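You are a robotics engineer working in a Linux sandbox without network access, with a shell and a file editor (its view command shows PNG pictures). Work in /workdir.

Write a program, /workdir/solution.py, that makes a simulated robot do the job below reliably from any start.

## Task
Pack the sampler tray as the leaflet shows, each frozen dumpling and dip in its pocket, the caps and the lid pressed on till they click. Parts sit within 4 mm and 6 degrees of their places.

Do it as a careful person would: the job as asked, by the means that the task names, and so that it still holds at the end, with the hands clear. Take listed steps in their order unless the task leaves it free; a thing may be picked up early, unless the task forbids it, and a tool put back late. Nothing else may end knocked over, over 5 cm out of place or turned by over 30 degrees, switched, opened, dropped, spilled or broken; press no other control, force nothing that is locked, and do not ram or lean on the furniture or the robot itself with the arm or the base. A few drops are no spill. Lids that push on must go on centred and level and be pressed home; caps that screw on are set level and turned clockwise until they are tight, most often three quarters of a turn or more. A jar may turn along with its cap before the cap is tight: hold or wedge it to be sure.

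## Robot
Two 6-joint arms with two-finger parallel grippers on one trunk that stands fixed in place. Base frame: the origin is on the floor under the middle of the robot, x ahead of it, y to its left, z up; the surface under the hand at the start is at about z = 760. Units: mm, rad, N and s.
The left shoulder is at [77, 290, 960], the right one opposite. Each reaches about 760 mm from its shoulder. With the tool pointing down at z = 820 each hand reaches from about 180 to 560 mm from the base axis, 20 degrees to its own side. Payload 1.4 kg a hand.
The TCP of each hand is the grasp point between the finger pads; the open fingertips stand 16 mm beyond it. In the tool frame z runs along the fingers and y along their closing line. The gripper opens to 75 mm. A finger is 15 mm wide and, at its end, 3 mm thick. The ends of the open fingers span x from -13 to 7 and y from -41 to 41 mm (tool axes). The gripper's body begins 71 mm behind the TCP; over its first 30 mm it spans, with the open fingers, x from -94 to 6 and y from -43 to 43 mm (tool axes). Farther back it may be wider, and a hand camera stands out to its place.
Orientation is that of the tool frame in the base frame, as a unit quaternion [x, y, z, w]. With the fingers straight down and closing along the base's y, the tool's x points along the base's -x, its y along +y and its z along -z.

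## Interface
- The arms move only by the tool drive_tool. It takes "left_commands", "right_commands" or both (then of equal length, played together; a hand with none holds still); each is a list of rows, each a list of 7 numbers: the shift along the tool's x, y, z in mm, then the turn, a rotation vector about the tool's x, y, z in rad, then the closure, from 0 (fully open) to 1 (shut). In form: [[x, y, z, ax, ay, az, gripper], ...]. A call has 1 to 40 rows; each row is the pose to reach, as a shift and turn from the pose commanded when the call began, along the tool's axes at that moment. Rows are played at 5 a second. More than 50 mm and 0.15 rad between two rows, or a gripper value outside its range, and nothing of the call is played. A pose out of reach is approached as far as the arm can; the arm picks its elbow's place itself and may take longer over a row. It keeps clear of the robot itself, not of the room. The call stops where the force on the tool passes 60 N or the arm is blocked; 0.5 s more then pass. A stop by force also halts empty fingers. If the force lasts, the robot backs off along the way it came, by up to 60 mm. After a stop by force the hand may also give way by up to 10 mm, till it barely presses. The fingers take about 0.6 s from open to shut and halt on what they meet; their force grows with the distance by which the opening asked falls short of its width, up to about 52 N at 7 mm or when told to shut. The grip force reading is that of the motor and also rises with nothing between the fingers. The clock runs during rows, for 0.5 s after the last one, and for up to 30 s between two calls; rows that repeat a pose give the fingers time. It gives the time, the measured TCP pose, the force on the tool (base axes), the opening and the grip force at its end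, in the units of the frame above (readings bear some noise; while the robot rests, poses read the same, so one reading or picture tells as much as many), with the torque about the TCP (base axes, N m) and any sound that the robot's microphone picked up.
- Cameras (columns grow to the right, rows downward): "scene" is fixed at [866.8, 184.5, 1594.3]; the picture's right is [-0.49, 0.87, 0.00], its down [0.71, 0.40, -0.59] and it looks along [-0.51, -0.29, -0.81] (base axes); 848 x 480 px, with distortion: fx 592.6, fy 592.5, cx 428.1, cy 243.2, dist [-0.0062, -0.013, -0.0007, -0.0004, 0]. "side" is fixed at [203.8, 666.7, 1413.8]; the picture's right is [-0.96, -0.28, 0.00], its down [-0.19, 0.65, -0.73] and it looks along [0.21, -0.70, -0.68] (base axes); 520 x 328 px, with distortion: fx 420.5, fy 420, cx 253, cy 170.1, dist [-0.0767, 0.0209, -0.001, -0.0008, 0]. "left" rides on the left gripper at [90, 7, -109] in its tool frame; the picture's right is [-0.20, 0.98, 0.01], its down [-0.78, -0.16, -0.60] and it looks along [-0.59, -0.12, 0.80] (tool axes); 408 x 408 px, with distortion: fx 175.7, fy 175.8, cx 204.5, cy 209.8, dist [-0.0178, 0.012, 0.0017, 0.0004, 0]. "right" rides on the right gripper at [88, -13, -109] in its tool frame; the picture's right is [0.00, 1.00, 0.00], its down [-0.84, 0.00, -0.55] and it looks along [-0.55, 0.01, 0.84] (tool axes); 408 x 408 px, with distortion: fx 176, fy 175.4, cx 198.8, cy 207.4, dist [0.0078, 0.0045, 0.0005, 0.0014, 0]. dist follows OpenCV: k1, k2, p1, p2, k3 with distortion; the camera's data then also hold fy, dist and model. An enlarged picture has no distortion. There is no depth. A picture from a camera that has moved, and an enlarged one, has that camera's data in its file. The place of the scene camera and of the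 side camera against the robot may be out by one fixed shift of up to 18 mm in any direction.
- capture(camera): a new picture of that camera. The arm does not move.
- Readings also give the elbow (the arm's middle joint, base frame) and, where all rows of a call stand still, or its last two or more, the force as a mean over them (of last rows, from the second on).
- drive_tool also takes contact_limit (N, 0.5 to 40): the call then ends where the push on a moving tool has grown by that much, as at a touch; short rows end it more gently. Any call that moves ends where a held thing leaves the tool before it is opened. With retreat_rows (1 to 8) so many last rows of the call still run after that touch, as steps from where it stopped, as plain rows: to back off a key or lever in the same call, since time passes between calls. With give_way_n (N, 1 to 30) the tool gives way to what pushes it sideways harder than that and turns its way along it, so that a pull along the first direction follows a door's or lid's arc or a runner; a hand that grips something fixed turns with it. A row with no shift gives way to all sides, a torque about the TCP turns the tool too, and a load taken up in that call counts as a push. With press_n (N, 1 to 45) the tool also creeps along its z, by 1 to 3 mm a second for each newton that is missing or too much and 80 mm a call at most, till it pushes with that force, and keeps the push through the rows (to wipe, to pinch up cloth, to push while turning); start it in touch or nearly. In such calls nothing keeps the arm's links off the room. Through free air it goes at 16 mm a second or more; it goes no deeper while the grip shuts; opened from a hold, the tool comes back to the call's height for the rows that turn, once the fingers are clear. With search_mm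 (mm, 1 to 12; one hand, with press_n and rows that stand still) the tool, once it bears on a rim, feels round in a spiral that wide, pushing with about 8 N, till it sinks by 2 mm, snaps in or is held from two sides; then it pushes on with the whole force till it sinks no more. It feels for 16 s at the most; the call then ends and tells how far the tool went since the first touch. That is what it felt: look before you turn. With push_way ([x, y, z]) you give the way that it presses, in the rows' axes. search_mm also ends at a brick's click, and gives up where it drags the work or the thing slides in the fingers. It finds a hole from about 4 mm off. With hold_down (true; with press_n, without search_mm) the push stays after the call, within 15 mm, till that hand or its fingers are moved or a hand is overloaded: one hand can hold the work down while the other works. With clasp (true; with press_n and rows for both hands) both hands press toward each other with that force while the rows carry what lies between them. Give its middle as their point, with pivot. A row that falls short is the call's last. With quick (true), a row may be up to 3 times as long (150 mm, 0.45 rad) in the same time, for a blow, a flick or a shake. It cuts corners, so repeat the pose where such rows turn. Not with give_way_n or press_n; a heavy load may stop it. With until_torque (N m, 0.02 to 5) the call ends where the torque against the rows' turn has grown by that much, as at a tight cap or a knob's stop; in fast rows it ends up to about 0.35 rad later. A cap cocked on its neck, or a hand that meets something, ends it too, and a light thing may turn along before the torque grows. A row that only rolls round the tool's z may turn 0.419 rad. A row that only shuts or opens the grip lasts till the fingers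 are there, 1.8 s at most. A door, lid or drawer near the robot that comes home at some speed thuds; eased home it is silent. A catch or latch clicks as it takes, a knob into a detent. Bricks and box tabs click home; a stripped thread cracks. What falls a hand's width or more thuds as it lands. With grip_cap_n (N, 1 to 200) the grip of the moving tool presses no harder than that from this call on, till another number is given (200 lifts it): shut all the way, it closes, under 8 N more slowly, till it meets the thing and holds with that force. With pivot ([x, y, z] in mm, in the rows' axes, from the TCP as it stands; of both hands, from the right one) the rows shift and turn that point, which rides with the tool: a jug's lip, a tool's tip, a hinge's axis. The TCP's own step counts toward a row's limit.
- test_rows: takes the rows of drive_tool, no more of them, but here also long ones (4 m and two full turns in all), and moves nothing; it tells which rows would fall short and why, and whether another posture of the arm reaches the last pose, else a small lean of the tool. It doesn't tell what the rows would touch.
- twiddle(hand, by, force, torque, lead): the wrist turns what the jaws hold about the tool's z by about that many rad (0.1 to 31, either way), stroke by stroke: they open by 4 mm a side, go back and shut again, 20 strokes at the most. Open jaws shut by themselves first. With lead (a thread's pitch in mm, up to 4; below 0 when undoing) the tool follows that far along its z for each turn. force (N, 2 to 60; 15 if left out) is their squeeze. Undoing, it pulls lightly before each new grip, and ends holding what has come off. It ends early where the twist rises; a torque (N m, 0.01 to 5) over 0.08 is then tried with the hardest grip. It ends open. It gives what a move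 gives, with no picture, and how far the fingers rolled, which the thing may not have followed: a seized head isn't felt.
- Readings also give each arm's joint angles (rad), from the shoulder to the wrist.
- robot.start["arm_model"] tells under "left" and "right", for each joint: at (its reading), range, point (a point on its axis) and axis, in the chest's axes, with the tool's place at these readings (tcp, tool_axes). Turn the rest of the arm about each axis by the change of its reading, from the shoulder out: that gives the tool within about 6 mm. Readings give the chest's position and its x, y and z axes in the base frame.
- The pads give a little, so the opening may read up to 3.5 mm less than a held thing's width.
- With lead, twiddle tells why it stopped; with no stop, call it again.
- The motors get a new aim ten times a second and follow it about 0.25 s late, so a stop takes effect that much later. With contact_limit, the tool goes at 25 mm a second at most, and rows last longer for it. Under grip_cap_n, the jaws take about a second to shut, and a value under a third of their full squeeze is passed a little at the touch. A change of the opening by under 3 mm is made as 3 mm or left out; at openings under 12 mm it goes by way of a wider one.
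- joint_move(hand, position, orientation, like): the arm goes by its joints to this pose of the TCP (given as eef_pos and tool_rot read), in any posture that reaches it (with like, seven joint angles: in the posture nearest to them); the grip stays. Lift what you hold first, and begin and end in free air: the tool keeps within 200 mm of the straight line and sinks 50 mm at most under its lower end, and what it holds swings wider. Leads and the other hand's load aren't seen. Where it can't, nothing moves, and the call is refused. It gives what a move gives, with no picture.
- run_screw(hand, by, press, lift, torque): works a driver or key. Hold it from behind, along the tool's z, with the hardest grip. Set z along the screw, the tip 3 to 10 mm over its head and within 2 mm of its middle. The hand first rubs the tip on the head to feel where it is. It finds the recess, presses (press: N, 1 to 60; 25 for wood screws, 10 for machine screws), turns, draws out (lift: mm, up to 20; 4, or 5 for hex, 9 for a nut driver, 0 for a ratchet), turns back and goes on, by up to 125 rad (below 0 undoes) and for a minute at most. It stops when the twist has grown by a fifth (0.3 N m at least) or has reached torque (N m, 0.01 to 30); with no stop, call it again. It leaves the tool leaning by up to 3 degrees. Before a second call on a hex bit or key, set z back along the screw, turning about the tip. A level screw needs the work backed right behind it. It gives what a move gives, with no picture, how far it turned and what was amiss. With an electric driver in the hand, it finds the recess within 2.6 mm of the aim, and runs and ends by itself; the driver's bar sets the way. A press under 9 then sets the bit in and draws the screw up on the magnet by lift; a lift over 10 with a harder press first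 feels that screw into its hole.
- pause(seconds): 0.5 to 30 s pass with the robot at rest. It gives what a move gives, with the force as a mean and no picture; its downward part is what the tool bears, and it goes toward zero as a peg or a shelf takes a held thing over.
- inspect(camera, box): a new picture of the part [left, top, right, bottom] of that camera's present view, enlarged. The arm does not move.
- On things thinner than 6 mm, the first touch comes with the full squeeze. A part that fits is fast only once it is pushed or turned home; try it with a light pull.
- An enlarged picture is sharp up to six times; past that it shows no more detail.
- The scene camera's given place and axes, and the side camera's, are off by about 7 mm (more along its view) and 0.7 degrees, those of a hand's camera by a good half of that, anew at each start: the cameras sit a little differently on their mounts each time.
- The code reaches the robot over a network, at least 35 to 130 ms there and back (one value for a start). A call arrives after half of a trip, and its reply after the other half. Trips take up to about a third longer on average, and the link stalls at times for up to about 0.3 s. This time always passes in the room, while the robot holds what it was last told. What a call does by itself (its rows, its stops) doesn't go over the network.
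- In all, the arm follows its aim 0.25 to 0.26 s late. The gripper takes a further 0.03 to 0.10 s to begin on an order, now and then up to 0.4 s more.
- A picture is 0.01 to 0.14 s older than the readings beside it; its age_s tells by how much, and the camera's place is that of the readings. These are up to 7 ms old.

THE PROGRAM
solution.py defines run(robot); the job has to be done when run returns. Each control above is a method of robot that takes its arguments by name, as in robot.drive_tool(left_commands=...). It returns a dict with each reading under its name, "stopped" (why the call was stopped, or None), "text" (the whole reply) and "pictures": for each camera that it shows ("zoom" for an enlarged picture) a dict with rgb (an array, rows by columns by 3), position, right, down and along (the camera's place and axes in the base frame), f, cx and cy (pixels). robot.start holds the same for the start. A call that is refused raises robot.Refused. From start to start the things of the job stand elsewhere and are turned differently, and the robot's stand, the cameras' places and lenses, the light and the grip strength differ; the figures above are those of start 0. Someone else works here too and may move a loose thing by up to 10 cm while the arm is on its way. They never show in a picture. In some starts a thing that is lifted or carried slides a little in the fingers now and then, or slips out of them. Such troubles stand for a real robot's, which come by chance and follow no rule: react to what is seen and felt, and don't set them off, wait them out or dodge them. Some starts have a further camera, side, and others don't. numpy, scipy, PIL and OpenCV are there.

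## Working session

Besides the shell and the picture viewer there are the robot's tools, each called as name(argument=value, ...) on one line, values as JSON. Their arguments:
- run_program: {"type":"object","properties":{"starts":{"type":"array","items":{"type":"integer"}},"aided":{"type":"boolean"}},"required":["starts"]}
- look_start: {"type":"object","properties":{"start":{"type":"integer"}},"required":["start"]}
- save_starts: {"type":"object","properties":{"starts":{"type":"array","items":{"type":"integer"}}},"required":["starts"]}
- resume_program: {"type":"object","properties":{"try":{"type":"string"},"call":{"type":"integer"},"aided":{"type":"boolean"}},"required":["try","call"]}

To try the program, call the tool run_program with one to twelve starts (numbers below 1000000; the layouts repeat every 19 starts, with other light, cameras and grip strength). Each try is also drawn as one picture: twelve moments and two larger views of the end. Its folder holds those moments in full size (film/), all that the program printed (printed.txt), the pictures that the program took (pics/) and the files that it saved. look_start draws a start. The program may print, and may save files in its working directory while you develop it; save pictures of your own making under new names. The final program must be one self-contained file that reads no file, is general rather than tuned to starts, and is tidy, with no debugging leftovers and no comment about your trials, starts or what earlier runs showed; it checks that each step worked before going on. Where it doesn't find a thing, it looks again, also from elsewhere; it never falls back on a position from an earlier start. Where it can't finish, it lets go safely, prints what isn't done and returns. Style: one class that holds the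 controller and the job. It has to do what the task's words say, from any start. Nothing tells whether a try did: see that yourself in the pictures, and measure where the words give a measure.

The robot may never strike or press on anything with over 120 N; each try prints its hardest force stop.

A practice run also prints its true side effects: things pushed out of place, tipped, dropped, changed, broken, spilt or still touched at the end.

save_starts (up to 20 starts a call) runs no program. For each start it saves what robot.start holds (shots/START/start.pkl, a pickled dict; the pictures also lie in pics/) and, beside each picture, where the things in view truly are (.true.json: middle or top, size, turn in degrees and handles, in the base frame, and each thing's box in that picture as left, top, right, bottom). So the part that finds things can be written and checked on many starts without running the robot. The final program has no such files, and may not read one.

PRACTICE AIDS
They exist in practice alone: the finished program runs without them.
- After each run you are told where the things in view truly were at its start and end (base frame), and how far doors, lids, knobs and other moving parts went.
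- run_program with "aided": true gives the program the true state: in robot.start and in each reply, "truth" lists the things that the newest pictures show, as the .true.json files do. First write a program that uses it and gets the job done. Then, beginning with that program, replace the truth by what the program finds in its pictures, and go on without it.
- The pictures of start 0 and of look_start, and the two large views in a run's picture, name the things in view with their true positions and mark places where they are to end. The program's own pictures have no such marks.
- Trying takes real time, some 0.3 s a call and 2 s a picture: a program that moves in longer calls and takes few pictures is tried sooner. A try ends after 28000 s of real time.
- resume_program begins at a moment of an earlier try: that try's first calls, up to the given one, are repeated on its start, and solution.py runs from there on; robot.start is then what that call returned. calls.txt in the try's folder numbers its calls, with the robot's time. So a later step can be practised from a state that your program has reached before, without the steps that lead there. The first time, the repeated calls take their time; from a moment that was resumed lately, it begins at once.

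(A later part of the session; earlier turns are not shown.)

```bash
cd /workdir; cat src/a_head* src/b_shapes*; cat tools/mk.sh
```

```text
"""Pack the dumpling sampler tray as its leaflet shows.

The arms' readings are some degrees off, so the program first calibrates both arms and their
cameras against the edges of the sampler tray. Every part is then found by its outline, looked
at again just before it is gripped, measured in the hand, set down and checked where it lies.
Units are mm, rad, N and s; poses are 4 x 4 matrices.
"""
from itertools import product
from types import SimpleNamespace

import cv2
import numpy as np
from numpy.lib.stride_tricks import sliding_window_view
from scipy.linalg import block_diag
from scipy.spatial import Delaunay
from scipy.spatial.transform import Rotation

DEG = np.pi / 180
SIDE = {"left": 1.0, "right": -1.0}
OTHER = {"left": "right", "right": "left"}
JOINT_MIN = np.array([-1.4, -1.46, 0.55, -1.47, 0.6, -1.99])
JOINT_MAX = np.array([1.4, 1.99, 2.9, 1.47, 2.55, 1.99])
STRAIGHT_ELBOW = 0.45
JOINT_STIFFNESS = np.array([80, 80, 80, 10, 10, 10]) * 1000.0
DEAD_BAND = np.array([0.25, 0.78, 0.65, 0.52, 0.52, 0.42]) * DEG
JOINT_JERK = np.array([0.04, 0.06, 0.12, 0.06, 0.06, 0.06]) * DEG
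ELBOW_FOLD = np.array([0, -0.5, 1, -0.5, 0, 0])
STEADY_PUSH = 24  # at full reach, a harder push has to be brief, or the arm counts as blocked
FINGERS_DOWN = np.diag([-1.0, 1.0, -1.0, 1.0])
WRIST_TO_TCP = np.array([-43.96, 0.0, -166.3])
LINK_MASSES = [(1, (0, 0, 132), 1.4), (2, (130, 0, 50), 1.0), (3, (0, 0, -50), 0.45),
               (4, (0, 0, -10), 0.4), (5, (0, 0, -80), 0.6)]

# The calibration state: the tray's x, y, top z, yaw and scale, then for each arm six joint
# offsets, sags and backlashes, the step of its camera on the bracket and the shift and tilt of its foot.
ARM_STATE = {"left": slice(5, 34), "right": slice(34, 63)}

# The sampler tray at scale 1, from the middle of its top; +x is the end with the round pockets.
LONG_POCKETS = [(x, y) for y in (43.9, 0.0, -43.9) for x in (-85.05, -23.58, 37.89)]
ROUND_POCKETS = [(93.55, 31.2), (93.55, -31.2)]
POCKET_DEPTH, LEDGE_DEPTH, TRAY_HEIGHT = 6.5, 7.3, 11.7
CAP_SEAT, LID_SEAT = 15.0, -6.0
STEEL_FLOOR = 4.0
RIGHTED = 20 * DEG
TOLERANCE = 4.0, 6 * DEG
CELL = 80
PATIENCE = 9
SURE, LIKELY = 0.62, 0.5
VIEWPOINTS = [(-60, 90, 210), (25, 150, 140), (-150, 0, 140), (25, -150, 140), (-60, -90, 210)]

# How far a part may be from its expected pose: mm along and degrees about its axes.
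LOOSE, STRADDLED, SEATED = (8, 8, 3, 0.3, 0.3, 15), (2, 2, 1.5, 0.2, 0.2, 2), (4, 4, 0.5, 1, 1, 8)
HELD, HELD_LID, SLIPPED = (2, 1.5, 0.4, 1, 1, 2), (0.6, 0.5, 0.15, 0.2, 0.2, 2), (6, 2, 4, 3, 10, 4)
COCKED, TUMBLED = (2, 2, 2, 3 * DEG, 3 * DEG, 0), (0, 0, 0, 4 * DEG, 10 * DEG, 0)

# The leaflet's layout, leftward and upward from the foot of its panel FROM ABOVE: three dark figures and its border,
# the icons of the four steps that fill the tray, the two pots as seen from their icon, and the panel's middle.
LEAFLET_LEAN = 30 * DEG
LEAFLET_FIGURES = [[(54.2, 76.0), (54.2, 11.2), (-54.2, 11.2), (-54.2, 76.0)],
                   [(169.8, 74.0), (180.6, 28.0), (85.4, 12.0), (74.2, 58.8)],
                   [(291.8, 232.8), (303.0, 191.2), (217.8, 176.4), (207.0, 218.8)],
                   [(327.4, 284.8), (-71.0, 284.8), (-71.0, 0.0), (327.4, 0.0)]]
STEP_ICONS = np.array([(74.0, 247.8), (-53.0, 247.8), (201.4, 163.8), (74.0, 163.8)])
DRAWN_POTS = np.array([(51.4, -28.6), (55.4, -46.2)])
PLAN_MIDDLE, PLAN_SCALE = np.array([0.0, 43.6]), np.array([-0.436, 0.44])

# Hue (degrees) and saturation of the things' colours.
COLOURS = {"white": (40, 0.06), "green": (93, 0.4), "purple": (285, 0.3),
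           "red": (6, 0.8), "yellow": (48, 0.7), "teal": (178, 0.5)}


def shift(x=0.0, y=0.0, z=0.0):
    """A pure translation; arrays give a stack of poses."""
    place = np.stack(np.broadcast_arrays(x, y, z), -1)
    pose = np.tile(np.eye(4), place.shape[:-1] + (1, 1))
    pose[..., :3, 3] = place
    return pose


def turn(axis, angle):
    """A pure rotation about axis 0, 1 or 2; an array gives a stack of poses."""
    i, j = (axis + 1) % 3, (axis + 2) % 3
    pose = np.zeros(np.shape(angle) + (4, 4))
    pose[..., axis, axis] = pose[..., 3, 3] = 1
    pose[..., i, i] = pose[..., j, j] = np.cos(angle)
    pose[..., j, i] = np.sin(angle)
    pose[..., i, j] = -pose[..., j, i]
    return pose


def nudge(step):
    """The pose for a step: a shift and a rotation vector."""
    pose = shift(*step[:3])
    pose[:3, :3] = cv2.Rodrigues(np.array(step[3:], float))[0]
    return pose


def step_between(start, end):
    """The step, in the axes of start, that leads from one pose to another."""
    move = np.linalg.solve(start, end)
    return np.r_[move[:3, 3], Rotation.from_matrix(move[:3, :3]).as_rotvec()]


def carry(pose, points):
    """Points given in a pose's frame, in the outer frame; a stack of poses gives a stack of point sets."""
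    return np.asarray(points, float) @ np.swapaxes(pose[..., :3, :3], -1, -2) + (pose[:3, 3] if pose.ndim == 2 else pose[:, None, :3, 3])


def heading(pose):
    return np.arctan2(pose[1, 0], pose[0, 0])


def unit(vectors):
    return vectors / (np.linalg.norm(vectors, axis=-1, keepdims=True) + 1e-9)


def slopes(function, at, size=1e-5):
    """The Jacobian of a vector function by differences."""
    base = function(at)
    return np.array([function(at + size * e) - base for e in np.eye(len(at))]).T / size


def link_poses(hand, q):
    """The frames of the six links and, last, of the tool."""
    side = SIDE[hand]
    frames = [shift(60, 300 * side, 960) @ turn(2, -side * q[0])]
    for link in (shift(20) @ turn(1, q[1]),
                 shift(z=264) @ turn(1, q[2] - np.pi / 2),
                 shift(245, 0, 60) @ turn(1, q[3] - np.pi / 2),
                 shift(z=-74.04) @ turn(0, side * (q[4] - np.pi / 2)),
                 turn(2, side * q[5]),
                 shift(*WRIST_TO_TCP) @ FINGERS_DOWN):
        frames.append(frames[-1] @ link)
    return frames


def joints_for(hand, tool):
    """Joint angles for a tool pose or a stack of them; NaN where the arm is too short."""
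    side = SIDE[hand]
    palm = tool @ FINGERS_DOWN
    wrist = tool[..., :3, 3] - palm[..., :3, :3] @ WRIST_TO_TCP - (60, 300 * side, 960)
    swing = np.arctan2(wrist[..., 1], wrist[..., 0])
    local = turn(2, -swing) @ palm
    pitch = np.arctan2(local[..., 0, 2], local[..., 2, 2])
    lean = np.arcsin(np.clip(-local[..., 1, 2], -1, 1))
    roll = np.arctan2(local[..., 1, 0], local[..., 1, 1])
    out = np.hypot(wrist[..., 0], wrist[..., 1]) - 20 + 74.04 * np.sin(pitch)
    up = wrist[..., 2] + 74.04 * np.cos(pitch)
    fore = np.hypot(245, 60)
    cosine = (out ** 2 + up ** 2 - 264 ** 2 - fore ** 2) / (2 * 264 * fore)
    bend = np.arccos(np.where(np.abs(cosine) <= 1, cosine, np.nan))
    lift = np.arctan2(out, up) - np.arctan2(fore * np.sin(bend), 264 + fore * cosine)
    elbow = bend + np.arctan2(60, 245)
    return np.stack([-side * swing, lift, elbow, pitch - lift - elbow + np.pi,
                     np.pi / 2 + side * lean, side * roll], -1)


def footing(hand, errors, q, sense):
    """The shift and tilt of an arm's foot, which fade as it gets straight; sense is 1 for read joints, -1 for true ones."""
    side = SIDE[hand]
    outward = errors[0] * np.cos(q[..., 0]) - side * errors[1] * np.sin(q[..., 0])
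    share = np.clip(20 * (q[..., 2] - 0.24 - 0.09 * sense * np.sign(outward)) / (np.abs(outward) + 1e-6), 0, 1)
    x, y, z, roll, pitch = np.multiply.outer(errors, share)
    return shift(60 + x, 300 * side + y, 960 + z) @ turn(0, roll) @ turn(1, pitch) @ shift(-60, -300 * side, -960)


def joint_axes(hand, frames):
    side = SIDE[hand]
    return np.array([sign * frame[:3, axis] for frame, axis, sign
                     in zip(frames, (2, 1, 1, 1, 0, 2), (-side, 1, 1, 1, side, side))])


def arm_jacobian(hand, q):
    """How the tool steps, in its own axes, for a turn of each joint."""
    *frames, tool = link_poses(hand, q)
    axes = joint_axes(hand, frames)
    levers = tool[:3, 3] - np.array(frames)[:, :3, 3]
    return np.c_[np.cross(axes, levers) @ tool[:3, :3], axes @ tool[:3, :3]].T


def joint_give(hand, q, force):
    """How far the soft joints give when the tool is pushed up with a force."""
    return force * link_poses(hand, q)[-1][2, :3] @ arm_jacobian(hand, q)[:3] / JOINT_STIFFNESS


def weight_torques(hand, q):
    """The torques (N m) that the arm's own weight puts on its joints."""
    frames = link_poses(hand, q)[:6]
    axes, torques = joint_axes(hand, frames), np.zeros(6)
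    for link, middle, mass in LINK_MASSES:
        levers = carry(frames[link], middle) - np.array(frames)[:, :3, 3]
        about = (np.cross(levers, (0, 0, -9.81e-3 * mass)) * axes).sum(1)
        torques[:link + 1] += about[:link + 1]
    return torques


def hand_pose(place, yaw, pitch=0.0, lean=0.0):
    """A tool pose whose camera looks along yaw; pitch tips the fingers that way."""
    return shift(*place) @ turn(2, yaw) @ turn(0, lean) @ turn(1, -pitch) @ FINGERS_DOWN


def rounded_box(half_x, half_y, radius, spacing):
    """Points on a rounded rectangle at z = 0, with their outward normals."""
    points, normals = [], []
    arc = int(np.ceil(radius * np.pi / 2 / spacing))
    inner = np.array([half_x - radius, half_y - radius, 0])
    for angle in (np.arange(4 * arc) + 0.5) * np.pi / 2 / max(arc, 1):
        normals.append(np.array([np.cos(angle), np.sin(angle), 0]))
        points.append(np.sign(normals[-1]) * inner + radius * normals[-1])
    for axis, sign in product((0, 1), (1, -1)):
        count = int(2 * inner[1 - axis] / spacing + 0.5)
        for along in (2 * np.arange(count) + 1) / max(count, 1) - 1:
            normals.append(sign * np.eye(3)[axis])
            points.append(normals[-1] * (inner + radius) + along * inner * np.eye(3)[1 - axis])
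    return np.array(points), np.array(normals)


def corners(xs, ys, zs):
    return np.array(list(product(xs, ys, zs)), float)


def project(view, points):
    """Pixels of base-frame points in a view."""
    local = (np.asarray(points, float) - view.eye[:3, 3]) @ view.eye[:3, :3]
    return view.f * local[..., :2] / np.maximum(local[..., 2:], 1) + view.centre


def cast(view, pixels, height):
    """Where the rays through pixels meet a level plane."""
    flat = (pixels - view.centre) / view.f
    rays = np.c_[flat, np.ones(len(flat))] @ view.eye[:3, :3].T
    return view.eye[:3, 3] + rays * (height - view.eye[2, 3]) / np.minimum(rays[:, 2:], -0.01)


def sample(image, pixels):
    """Interpolated image values at an array of pixels; zero outside."""
    grid = pixels.astype(np.float32).reshape(len(pixels), -1, 2)
    return cv2.remap(image, grid, None, cv2.INTER_LINEAR).reshape(pixels.shape[:-1] + image.shape[2:])


def blur(image, size):
    return cv2.GaussianBlur(image, (0, 0), size)


def either_way(vectors):
    """Plane vectors extended so that their dot product is also high when they point opposite ways."""
    x, y = np.moveaxis(vectors, -1, 0)
    return np.stack([0.6 * x, 0.6 * y, x * x - y * y, 2 * x * y], -1)


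def tray_edges():
    """Points and tangents of the tray's edges, their walls' normals and the view they need."""
    edges = []

    def add(ring, middle, z, wall, darker, slant=0.12):
        points, normals = ring
        edges.append(np.c_[points + (*middle, z), darker * np.cross((0, 0, 1), normals),
                           wall * normals, np.full(len(points), slant)])

    for ring, middles in ((rounded_box(27.7, 14.85, 8.85, 7), LONG_POCKETS),
                          (rounded_box(17.55, 17.55, 17.55, 5), ROUND_POCKETS)):
        for middle in middles:
            add(ring, middle, 0, -1, -1)
            add(ring, middle, -POCKET_DEPTH, -1, 1)
    top, foot = rounded_box(121.1, 70.3, 0, 8), rounded_box(125.5, 74.8, 0, 8)
    add(top, (0, 0), 0, 1, 1)
    add(top, (0, 0), 0, -1, -1, 0.8)
    add(top, (0, 0), -LEDGE_DEPTH, 1, -1)
    add(foot, (0, 0), -LEDGE_DEPTH, 1, 1)
    add(foot, (0, 0), -TRAY_HEIGHT, 1, -1)
    return np.split(np.vstack(edges), (3, 6, 9), axis=1)


def hand_blocks(gap):
    """Convex blocks that make up the gripper, in the tool frame; the fingertips come first."""
    def section(side, back, front, thick, z):
        return corners((back, front), side * (gap / 2 + np.array([0, thick])), [z])

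    tip, middle, root = (-7, 5.5, 3, 16), (-28, 6, 7.6, -12), (-68, 6, 28, -71)
    blocks = [np.r_[section(side, *low), section(side, *high)]
              for low, high in ((tip, middle), (middle, root)) for side in (1, -1)]
    return blocks + [corners((-94, 8), (-65, 65), (-67, -101))]


def hand_points(gap):
    """Points all over the fingers, and over the rest of the hand with its camera and its wrist."""
    blocks = hand_blocks(gap) + [corners((68, 105), (-28, 28), (-88, -128)), corners((-140, -10), (-35, 35), (-135, -200))]
    filled = [np.unique(((block + block[:, None]) / 2).reshape(-1, 3), axis=0) for block in blocks]
    return np.vstack(filled[:2]), np.vstack(filled[2:])


def silhouette(cloud, eye, count=60):
    """Points and tangents along the outline of a convex cloud, as seen from a place."""
    rays = cloud - eye
    ahead = unit(rays.mean(0))
    across = unit(np.cross(ahead, np.eye(3)[np.argmin(np.abs(ahead))]))
    flat = rays @ np.c_[across, np.cross(ahead, across)] / (rays @ ahead)[:, None]
    hull = cv2.convexHull(flat.astype(np.float32), clockwise=True, returnPoints=False).ravel()
    hull = np.r_[hull, hull[0]]
    run = np.r_[0, np.cumsum(np.linalg.norm(np.diff(flat[hull], axis=0), axis=1))]
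    at = np.interp((np.arange(count) + 0.5) * run[-1] / count, run, np.arange(len(hull)))
    start, end = cloud[hull[at.astype(int)]], cloud[hull[at.astype(int) + 1]]
    return start + (at % 1)[:, None] * (end - start), end - start


def lathe(rings, squareness=2.0):
    """A cloud of level ovals, each given as height, half length and half width."""
    circle = np.c_[np.cos(np.arange(40) * 9 * DEG), np.sin(np.arange(40) * 9 * DEG)]
    oval = np.sign(circle) * np.abs(circle) ** (2 / squareness)
    return np.vstack([np.c_[oval * halves, np.full(40, z)] for z, *halves in rings])


def on_leaflet(spots):
    """Spots on the leaning sheet as points in the leaflet's level frame."""
    return carry(turn(1, LEAFLET_LEAN), np.c_[np.zeros(len(spots)), spots])


def line_outline(lines):
    """An outline that runs along chains of corners and is the same from everywhere."""
    points, tangents = [], []
    for ends in lines:
        for start, end in zip(ends, ends[1:]):
            for point in np.linspace(start, end, 5 + int(1.2 * np.linalg.norm(end - start) ** 0.5))[1:-1]:
                points.append(point)
                tangents.append(start - end)
    return lambda eye: (np.array(points), np.array(tangents))


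def leaflet_outline(figures):
    return line_outline(on_leaflet(figure + figure[:1]) for figure in figures)


def part_kind(size, roll=0.0, **traits):
    """A kind of part, with points round its foot and round its top."""
    ring = rounded_box(*size[:2], size[1] if size[1] < 30 else 1, max(size[1] / 2, 12))[0]
    return SimpleNamespace(**{**traits, "size": size, "roll": roll, "body": np.r_[ring, ring + (0, 0, size[2])]})


def toppled(kind, roll):
    """The kind that a dumpling becomes when it has rolled over about its long axis; it is then held by its ends."""
    cloud = carry(turn(0, roll) @ shift(z=-kind.waist), kind.cloud)
    waist = -cloud[:, 2].min()
    return part_kind(**{**vars(kind), "roll": roll, "cloud": cloud + (0, 0, waist), "size": (26.3, 16.0, 27.5), "turns": 1,
                        "waist": waist, "low": 4.5, "widths": {90: 51.6, -90: 51.6}})


TRAY_EDGES = tray_edges()

# The corners of an open finger's outline in its hand's camera, in the tool frame.
FINGER = np.array([(6, 51.8, -28), (6, 45.05, -11.85), (5.7, 40.2, 16), (4.85, 37.8, 16), (-7.3, 37.8, 15.8), (-29.9, 37.8, -15)])
FINGERS = [FINGER, FINGER[::-1] * (1, -1, 1)]

# The robot's plate and the feet of its arms, with the margin that it keeps from them: pose, half sizes and height.
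ROBOT_BODY = [(shift(), (165, 450, 855))] + [(shift(60, 300 * side), (64, 60, 1000)) for side in SIDE.values()]

# For each kind of part at scale 1, from the middle of its foot: the cloud whose outline shows, half its length and
# width and its height, the turns that leave it the same, the height at which it is gripped, the lowest height of a
# fingertip, its width there for each turn of the hand, the squeeze that it gets, its weight, how far it sinks into
# its seat and the height from which it is let down.
DUMPLING = part_kind(
    name="dumpling", cloud=lathe([(0, 16.3, 9.9), (4, 22.5, 12.8), (7, 24.95, 13.4), (10, 26.2, 13.65), (13, 26.3, 13.65),
                                  (16, 25.7, 13.45), (19, 24.5, 11), (23.5, 20.2, 6.7), (28, 14.8, 1.5), (30, 3.5, 0.8)], 1.84),
    size=(26.3, 13.6, 30.3), turns=2, waist=12.5, low=8.8, widths={0: 27.0}, squeeze=18, weight=0.2, sink=6.5, hover=9.5)
POT = part_kind(
    name="pot", cloud=lathe([(0, 14), (1.4, 16.9), (20, 16.9), (26, 15.45), (27.2, 14.3)]),
    size=(16.7, 16.7, 27.3), turns=18, waist=17.0, low=11.0, widths={0: 33.2}, squeeze=18, weight=0.2, sink=6.5, hover=9.5)
CAP = part_kind(
    name="cap", cloud=lathe([(0, 18.6), (5.8, 18.7), (9.35, 18.65), (10.15, 18.1)]),
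    size=(18.7, 18.7, 10.3), turns=18, waist=7.0, low=2.5, widths={0: 37.2}, squeeze=18, weight=0.0, sink=7.0, hover=13)
LID = part_kind(
    name="lid", cloud=np.vstack(corners((-26.5, 26.5), (-5.1, 5.1), (43.1, 60.9))[:, None] + 2.6 * unit(corners(*[(-1, 0, 1)] * 3))),
    size=(124.6, 74.0, 62.8), turns=2, waist=54.0, low=45.5, widths={0: 15.4, 90: 58.6}, squeeze=30, weight=1.1, sink=7.3, hover=12)
LEANING, ON_SIDE, ON_CREST = (toppled(DUMPLING, roll * DEG) for roll in (35, 90, 128))


cd /workdir; if [ "$1" = final ]; then cat src/*.py | grep -v "^ *self\.\(note\|spy_fit\|spy_move\)(" > solution.py; else cat src/[a-y]_*.py dev/spy.py dev/$1.py | sed 's/print("Stopped:", trouble)/print("Stopped:", traceback.format_exc()[-600:])/' > solution.py; fi; python -c "import solution"
```

```bash
cd /workdir; cat src/c_sight*
```

```text
class Packer:
    """The controller and the job."""

    def __init__(self, robot):
        self.robot = robot
        self.random, self.clicks, self.setbacks = np.random.default_rng(0), 0, 0
        self.lenses = {name: self.as_view(picture) for name, picture in robot.start["pictures"].items()}
        self.arms = {hand: SimpleNamespace(q=None, way=np.zeros(6), closure=0.0, load=None, trim=shift(), stray=0.0, adrift=False)
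                     for hand in SIDE}
        self.take_readings(robot.start)
        for hand, arm in self.arms.items():
            arm.aim, arm.lags = link_poses(hand, arm.q)[-1], np.array([-DEAD_BAND, DEAD_BAND])
            arm.mount = np.linalg.solve(arm.aim, self.lenses[hand].eye)
        self.state = np.r_[500, -120, 772, 0, 1, np.zeros(58)]
        joints = np.array([0.6, 0.6, 0.6, 3.5, 2, 4] + [0.01, 0.08, 0.15, 0.6, 0.6, 0.01] + [0.12] * 6) * DEG
        errors = np.diag(np.r_[joints, [3.5] * 3, [0.4 * DEG] * 3, 2, 4, 2, 0.3 * DEG, 0.9 * DEG])
        errors[24:27, 3] = 14, 0, -2.7  # the TCP is read far better than the wrist's pitch
        self.spread = block_diag(np.diag([300, 300, 12, 3, 0.03]) ** 2, errors @ errors.T, errors @ errors.T)
        self.prior, self.sightings = (self.state, self.spread), []
        self.things, self.slots, self.leaflet, self.busy = [], [], shift(5000), "right"
        self.steel, self.worktop, self.last_seen = None, None, self.state[:3]

    def take_readings(self, reply):
        """Note where the arms are; the finely read TCP sharpens the coarsely read joints."""
        self.reply = reply
        self.clicks += any(sound in str(reply.get("heard")) for sound in ("snap", "click"))
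        weights = np.array([10, 10, 10, 1000, 1000, 1000])
        for hand, arm in self.arms.items():
            q = np.delete(reply[hand + "_joint angles"], 2)
            read = nudge(np.r_[reply[hand + "_eef_pos"], Rotation.from_quat(reply[hand + "_tool_rot"]).as_rotvec()])
            miss = step_between(link_poses(hand, q)[-1], read) * weights
            rates = arm_jacobian(hand, q) * weights[:, None]
            q = q + np.linalg.solve(rates.T @ rates + 2500 ** 2 * np.eye(6), rates.T @ miss)
            if arm.q is not None:
                arm.way = np.clip(arm.way + (q - arm.q) / 0.0025, -1, 1)
            arm.q, arm.gap = q, reply[hand + "_finger_gap"]
            if arm.load:
                arm.load.pose = self.true_tool(hand) @ arm.hold

    # Calibration

    def tool_at(self, hand, q, way, state, torques=None):
        """Where the tool really is at these joint readings, if the joints came this way."""
        errors = state[ARM_STATE[hand]]
        torques = weight_torques(hand, q) if torques is None else torques
        q = q + errors[:6] + errors[6:12] * torques + errors[12:18] * way
        return footing(hand, errors[24:], q, 1) @ link_poses(hand, q)[-1]

    def true_tool(self, hand):
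        """Where the tool is now, trimmed by the last sight of the tray from near here."""
        arm = self.arms[hand]
        return arm.trim @ self.tool_at(hand, arm.q, arm.way, self.state)

    def true_mount(self, hand, state):
        return nudge(state[ARM_STATE[hand]][18:24]) @ self.arms[hand].mount

    def tray_pose(self, state=None):
        state = self.state if state is None else state
        return shift(*state[:3]) @ turn(2, state[3])

    @property
    def scale(self):
        return self.state[4]

    @property
    def table(self):
        return self.state[2] - TRAY_HEIGHT * self.scale

    def tray_miss(self, view, seen, scale):
        """The step from the tray as seen in a view's axes to the tray as calibrated, and its Jacobian."""
        torques = weight_torques(view.hand, view.q)

        def miss(state):
            eye = self.tool_at(view.hand, view.q, view.way, state, torques) @ self.true_mount(view.hand, state)
            expected = np.linalg.solve(eye, self.tray_pose(state))
            expected[:3, 3] *= scale / state[4]
            return step_between(seen, expected)

        used = np.eye(len(self.state))[np.r_[0:5, ARM_STATE[view.hand]]]
        return miss(self.state), slopes(lambda step: miss(self.state + step @ used), np.zeros(len(used))) @ used

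    @staticmethod
    def wobble(rates):
        """The spread of a sighting that no calibration explains."""
        arm = np.r_[np.array([0.04, 0.04, 0.05, 0.1, 0.1, 0.1]) * DEG, np.zeros(12), [0.2] * 3, np.zeros(8)]
        return rates * np.r_[np.zeros(5), arm, arm] ** 2 @ rates.T

    def calibrate(self):
        """Fit the state to the sightings of the tray; those that came as a surprise count less."""
        mean, spread = self.prior
        for _ in range(5):
            stiffness = np.linalg.inv(spread)
            pull = stiffness @ (self.state - mean)
            for sighting in self.sightings:
                fit, (miss, rates) = sighting.fit, self.tray_miss(sighting, sighting.seen, sighting.scale)
                soften = rates.T @ np.linalg.inv(np.eye(6) + fit.stiffness @ self.wobble(rates) * max(1, fit.surprise / 3) ** 2)
                stiffness += soften @ fit.stiffness @ rates
                pull += soften @ (fit.stiffness @ miss + fit.pull)
            self.spread = np.linalg.inv(stiffness)
            self.state = self.state - self.spread @ pull
            if pull @ self.spread @ pull < 1:
                break

    def loosen_tray(self, distance):
        """Keep what is calibrated, but allow that the tray has since moved by about this much."""
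        self.spread = self.spread + np.diag(np.r_[1, 1, 0, 0.006, np.zeros(59)] * distance) ** 2
        self.prior, self.sightings = (self.state, self.spread), []

    # Pictures

    @staticmethod
    def as_view(picture):
        eye = shift(*picture["position"])
        eye[:3, :3] = Rotation.from_matrix(np.c_[picture["right"], picture["down"], picture["along"]]).as_matrix()
        return SimpleNamespace(rgb=blur(np.float32(picture["rgb"]), 0.7), eye=eye, f=picture["f"], hand=None,
                               centre=np.array([picture["cx"], picture["cy"]]), guides={})

    def lens(self, camera):
        """The whole field of a camera from where it is now."""
        lens = self.lenses[camera]
        if camera in SIDE:
            lens.eye = self.true_tool(camera) @ self.true_mount(camera, self.state)
        return lens

    def look(self, camera, points, margin=8):
        """An enlarged picture of the part of a camera's field that holds these points."""
        lens = self.lens(camera)
        size = np.array(lens.rgb.shape[1::-1])
        limit = size * (1, 0.7 if camera in SIDE else 1)
        pixels = project(lens, points)
        low = np.clip(pixels.min(0) - margin, 0, limit - 70)
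        high = np.clip(pixels.max(0) + margin, low + 70, limit)
        reply = self.robot.inspect(camera=camera, box=[int(edge) for edge in (*low, *high)])
        return self.develop(camera, reply["pictures"]["zoom"])

    def develop(self, camera, picture):
        view = self.as_view(picture)
        view.clear = np.ones(view.rgb.shape[:2], np.float32)
        view.tints = self.tints(view.rgb, self.neutral(view.rgb, self.neutral(self.lenses[camera].rgb)))
        if camera in SIDE:
            arm = self.arms[camera]
            view.hand, view.q, view.way, view.eye = camera, arm.q, arm.way, self.lens(camera).eye
            view = self.without(view, [carry(self.true_tool(camera), block) for block in hand_blocks(arm.gap)])
        return view

    @staticmethod
    def without(view, clouds):
        """The view with everything behind these convex clouds blanked."""
        clear = view.clear.copy()
        for cloud in clouds:
            hull = cv2.convexHull(np.int32(np.clip(project(view, cloud), -9000, 9000)))
            cv2.fillConvexPoly(clear, hull, 0)
            cv2.polylines(clear, [hull], True, 0, int(2 + view.f / 70))
        return SimpleNamespace(**{**vars(view), "clear": clear})

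    @staticmethod
    def tints(rgb, neutral):
        """Colours as points in a plane: the direction is the hue, the length the saturation."""
        balanced = rgb / np.float32(neutral)
        return balanced @ np.float32([[1, 0], [-0.5, 0.866], [-0.5, -0.866]]) / (balanced.mean(-1, keepdims=True) + 8)

    def neutral(self, rgb, guess=None):
        """The colour that grey has in a picture."""
        colours = rgb[::4, ::4].reshape(-1, 3)
        usable = (colours.min(1) > 30) & (colours.max(1) < 245)
        if guess is not None:
            usable &= np.linalg.norm(self.tints(colours, guess), axis=1) < 0.22
        colours = np.r_[colours[usable], [np.ones(3) if guess is None else guess]]
        return np.median(colours / colours.mean(1, keepdims=True), axis=0)

    @staticmethod
    def guide(view, colour):
        """A picture of how much each pixel is of a colour; it falls across a thing's outline."""
        if colour not in view.guides:
            bright = np.log(view.rgb.mean(2) + 8)
            if colour == "grey":
                guide = bright
            else:
                hue, strength = COLOURS[colour]
                along, across = np.moveaxis(view.tints @ np.float32(turn(2, hue * DEG)[:2, :2]), -1, 0)
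                if colour == "white":
                    guide = 4 * np.clip(along, -0.1, 0.12) + 0.7 * bright - 3 * np.clip(np.hypot(along, across) - 0.2, 0, 0.3)
                else:
                    guide = 1.5 * np.tanh(np.maximum(along - np.abs(across), 0) / strength)
            view.guides[colour] = guide
        return view.guides[colour]

    # Finding outlines

    def tray_outline(self, eye):
        """The tray's edges and the outlines of the packed parts, as far as they don't hide each other."""
        points, tangents, walls, slants = TRAY_EDGES
        rays = eye - points * self.scale
        facing = ((rays * walls).sum(1) > slants[:, 0] * rays[:, 2]) & (not self.covered())
        rings = [silhouette(np.maximum(carry(slot.lies, slot.kind.cloud * self.scale), (-np.inf, -np.inf, -1)), eye, 24)
                 for slot in self.slots if slot.lies is not None and slot.kind is not LID]
        points, tangents = np.hstack([(points[facing] * self.scale, tangents[facing])] + rings)
        covers = np.r_[np.zeros(facing.sum()), np.full(24 * len(rings), -1)]
        for ring, along in rings:
            covers += ((points - eye) @ unit(np.cross(ring - eye, along)).T).max(1) < 1.5
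        return points[covers < 1], tangents[covers < 1]

    def covered(self):
        """Whether the clear lid is over the tray; the packed parts show through it, the tray's edges hardly."""
        return any(part.kind is LID and np.linalg.norm(part.pose[:2, 3] - self.state[:2]) < 60 for part in self.everything())

    def tray_points(self):
        return carry(self.tray_pose(), corners(np.linspace(-125, 125, 7), np.linspace(-75, 75, 5), [0]) * self.scale)

    def tray_silhouette(self, eye):
        points, tangents = silhouette(corners((-125, 125), (-74, 74), (-3, -TRAY_HEIGHT)) * self.scale, eye)
        return points, -tangents

    @staticmethod
    def draw(view, outline, pose):
        """An outline's points, their pixels, and the directions in which the guide should fall there."""
        local = np.linalg.solve(view.eye, pose)
        eye = -local[:3, 3] @ local[:3, :3]
        points, tangents = outline(eye)
        normals = unit(np.cross(points - eye, tangents) @ local[:2, :3].T)
        return points, project(view, carry(pose, points)), normals

    def hunt(self, view, colour, outline, poses, height, span, grain):
        """Slide the outlines of nearby poses over the table; returns (score, pose) of the best places."""
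        drawn = []
        for pose in poses:
            _, pixels, normals = self.draw(view, outline, pose)
            spots = cast(view, np.r_[project(view, [pose[:3, 3]]), pixels], height)[:, :2]
            along = cast(view, pixels + normals[:, ::-1] * (1, -1), height)[:, :2] - spots[1:]
            drawn.append((np.int32(np.round((spots[1:] - spots[0]) / grain)), unit(along[:, ::-1] * (1, -1))))
        steps, radius = int(span / grain), min(max(np.abs(spots).max() for spots, _ in drawn), 100)
        ticks = np.arange(-steps - radius, steps + radius + 1) * grain
        middle = cast(view, project(view, [poses[0][:3, 3]]), height)[0]
        grid = project(view, middle + np.stack(np.broadcast_arrays(ticks[:, None], ticks, 0), -1))
        detail = 0.4 * grain * view.f / np.linalg.norm(middle - view.eye[:3, 3])
        fall = -np.stack(np.gradient(sample(blur(self.guide(view, colour), detail), grid)), -1)
        fall *= cv2.erode(np.float32(sample(view.clear, grid) > 0.99), np.ones((3, 3)))[..., None]
        fall = fall / (np.linalg.norm(fall, axis=2, keepdims=True) + (0.015 if colour == "white" else 0.05))
        if colour == "white":
            fall, drawn = either_way(fall), [(spots, either_way(normals)) for spots, normals in drawn]
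        fall = blur(fall, 0.7)
        windows = sliding_window_view(fall, (2 * steps + 1,) * 2, axis=(0, 1))
        scores = np.array([np.tensordot(np.float32(normals), windows[tuple(np.clip(spots + radius, 0, 2 * radius).T)], 2)
                           / len(spots) for spots, normals in drawn])
        best, found = scores.max(0), []
        for i, j in np.argwhere((best == cv2.dilate(best, np.ones((9, 9)))) & (best > 0.02)):
            pose = poses[scores[:, i, j].argmax()].copy()
            pose[:3, 3] = cast(view, grid[None, i + radius, j + radius], pose[2, 3])[0]
            found.append((best[i, j], pose))
        return found

    @staticmethod
    def pick_apart(found, distance, count):
        """The poses of the best finds that lie at least this far from each other."""
        kept = []
        for _, pose in sorted(found, key=lambda find: -find[0]):
            if all(np.linalg.norm(pose[:2, 3] - other[:2, 3]) >= distance for other in kept):
                kept.append(pose)
        return kept[:count]

    def trace(self, view, colour, pixels, normals, reach):
        """The likeliest edge within reach along each normal, and how distinct it is (0 to 1)."""
        def fall(values, width):
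            return (np.roll(values, width, 1) - np.roll(values, -width, 1))[:, 6:-6]

        offsets = np.arange(-int(2 * reach) - 7, int(2 * reach) + 8) / 2
        lines = pixels[:, None] + offsets[:, None] * normals[:, None]
        lines = lines[:, :, None] + np.array([[-1.5], [0], [1.5]]) * (normals[:, ::-1] * (1, -1))[:, None, None]
        rgb = sample(view.rgb, lines).mean(2)
        change = np.linalg.norm(fall(rgb, 1), axis=2)
        merit = np.clip(fall(sample(self.guide(view, colour), lines).mean(2), 2), 0, 0.45)
        if colour != "grey":
            near, far = fall(np.log(rgb + 8), 2), fall(np.log(rgb + 8), 6)
            sharp = np.clip(6 * (unit(near) * (near - far / 3)).sum(2), 0, 0.2)
            merit = sharp * (1 + 3 * merit)
        before, after = np.roll(change, 1, 1), np.roll(change, -1, 1)
        merit *= (change > before) & (change >= after) & (sample(view.clear, lines).min(2)[:, 6:-6] > 0.99)
        merit *= np.exp(-0.5 * (offsets[6:-6] / reach) ** 2) * (np.abs(offsets[6:-6]) <= reach)
        best = np.arange(len(pixels)), merit.argmax(1)
        bend = np.maximum(2 * change[best] - before[best] - after[best], 1e-6)
        offset = offsets[6:-6][best[1]] + 0.25 * np.clip((after[best] - before[best]) / bend, -1, 1)
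        return pixels + offset[:, None] * normals, np.clip(merit[best] / 0.14, 0, 1) ** 2

    def align(self, view, colour, outline, start, spread, slack):
        """Move a pose, within its spread, till its outline lies on edges no more than slack mm away."""
        step, spring = np.zeros(6), np.linalg.inv(spread)
        fit = SimpleNamespace(pose=start, support=0.0, near=0.0, shown=0.0, surprise=0.0)
        zoom = view.f / np.linalg.norm(start[:3, 3] - view.eye[:3, 3])
        for reach in np.geomspace(max(3, slack * zoom), max(2.5, 1.4 * zoom), 6):
            points, pixels, normals = self.draw(view, outline, fit.pose)
            shown = sample(view.clear, pixels[:, None] + [[-3], [3]] * normals[:, None]).min(1) > 0.99
            if shown.sum() < 12:
                return fit
            points, normals = points[shown], normals[shown]
            edges, weights = self.trace(view, colour, pixels[shown], normals, reach)
            for _ in range(5):
                fit.pose = start @ nudge(step)
                local = np.linalg.solve(view.eye, fit.pose)
                seen = carry(local, points)
                flat = seen[:, :2] / seen[:, 2:]
                miss = ((view.f * flat + view.centre - edges) * normals).sum(1)
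                lever = view.f / seen[:, 2:] * np.c_[normals, -(normals * flat).sum(1)] @ local[:3, :3]
                rates = np.c_[lever, np.cross(points, lever)]
                trusted = rates.T * weights ** 2 / (1 + (5 * miss / reach) ** 2)
                fit.stiffness, fit.pull = trusted @ rates, trusted @ miss
                step = step - np.linalg.solve(fit.stiffness + spring, fit.pull + spring @ step)
        fit.support = np.mean((np.abs(miss) < reach / 2.5) & (weights > 0.3))
        fit.near = np.mean(weights > 0.3)
        fit.shown, fit.surprise = shown.mean(), np.sqrt(step @ spring @ step)
        return fit

    def scatter(self, pose, spread, count):
        """A pose and random ones around it."""
        steps = self.random.standard_normal((count, 6)) @ np.linalg.cholesky(spread).T
        return [pose] + [pose @ nudge(step * (0, 0, 1, 1, 1, 1)) for step in steps]

    def fit_fingers(self, view, tool):
        """The best fit for the open fingers round the tool's expected pose."""
        spread = np.diag([4, 4, 4] + [0.4 * DEG] * 3) ** 2
        view.clear[:] = 1
        return max((self.align(view, "grey", line_outline(FINGERS), tool @ shift(*step), spread, 6)
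                    for step in corners((0, -7, 7), (0, -6, 6), [0])), key=lambda fit: fit.support)

    def tray_spread(self, view):
        """How far the tray may appear in a view from where the calibration expects it."""
        _, rates = self.tray_miss(view, np.linalg.solve(view.eye, self.tray_pose()), self.scale)
        return rates @ self.spread @ rates.T + self.wobble(rates)

    def search_tray(self, view):
        """Look for the tray anywhere in a view; on success the state holds its place."""
        spread = np.diag([15, 15, 15, 3 * DEG, 3 * DEG, 4 * DEG]) ** 2
        height, found, fits = self.state[2], [], []
        for x, y in product(range(340, 700, 120), range(-380, 240, 120)):
            poses = [pose for yaw in np.arange(0, 180, 6) * DEG
                     for pose in self.scatter(shift(x, y, height) @ turn(2, yaw), spread, 3)]
            if sample(view.clear, project(view, carry(poses[0], corners((-60, 60), (-60, 60), [0])))).any():
                found += self.hunt(view, "grey", self.tray_silhouette, poses, height, 66, 6)
        for rough, flip in product(self.pick_apart(found, 25, 4), (0, np.pi)):
            poses = self.scatter(rough @ turn(2, flip), spread, 100)
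            for pose in self.pick_apart(self.hunt(view, "grey", self.tray_outline, poses, height, 25, 2.5), 5, 1):
                fits.append(self.align(view, "grey", self.tray_outline, pose, spread * 4, 6))
        best = max(fits, key=lambda fit: fit.support * (fit.shown > 0.6), default=None)
        if best is None or best.support < 0.7 or best.shown < 0.6:
            return False
        self.state = np.r_[best.pose[:2, 3], height, heading(best.pose), self.state[4:]]
        self.loosen_tray(100)
        self.add_sighting(view, best)
        return True

    def sight_tray(self, view, strict=False):
        """Fit the tray near its expected place and, if it shows well, calibrate on it."""
        def fit_from(pose):
            fit = self.align(view, "grey", self.tray_outline, pose, spread * 4, 5)
            step = step_between(expected, fit.pose)
            fit.support, fit.surprise = (fit.support + fit.near) / 2, np.sqrt(step @ np.linalg.solve(spread, step))
            if self.covered():
                fit.support = 0.18 + self.crispness(view, self.tray_outline, fit.pose)
            return fit

        expected, spread = self.tray_pose(), self.tray_spread(view)
        view = self.without(view, [carry(thing.pose, thing.kind.cloud * self.scale) for thing in self.things])
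        fits = [fit_from(expected)]
        if fits[0].support < 0.9:
            span = np.clip(3 * np.sqrt(spread[0, 0] + spread[1, 1]), 15, 110)
            found = self.hunt(view, "grey", self.tray_outline, self.scatter(expected, spread * 1.5, 150), self.state[2], span, 2.5)
            fits += [fit_from(pose) for pose in self.pick_apart(found, 5, 3)]
        fit = max(fits, key=lambda fit: fit.support - 0.005 * fit.surprise)
        self.spy_fit("tray", view, self.tray_outline, fit, expected)
        if fit.support < (LIKELY if strict else SURE) or fit.shown < 0.12 or fit.surprise > (6 if strict or fit.support < 0.85 else 30):
            return False
        self.add_sighting(view, fit)
        return True

    def add_sighting(self, view, fit):
        seen = np.linalg.solve(view.eye, fit.pose)
        self.sightings.append(SimpleNamespace(hand=view.hand, q=view.q, way=view.way, seen=seen, scale=self.scale, fit=fit))
        self.calibrate()
        seen = seen.copy()
        seen[:3, 3] *= self.scale / self.sightings[-1].scale
        view.eye[:] = self.tray_pose() @ np.linalg.inv(seen)
        arm = self.arms[view.hand]
        arm.trim = view.eye @ np.linalg.inv(self.lens(view.hand).eye) @ arm.trim
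```

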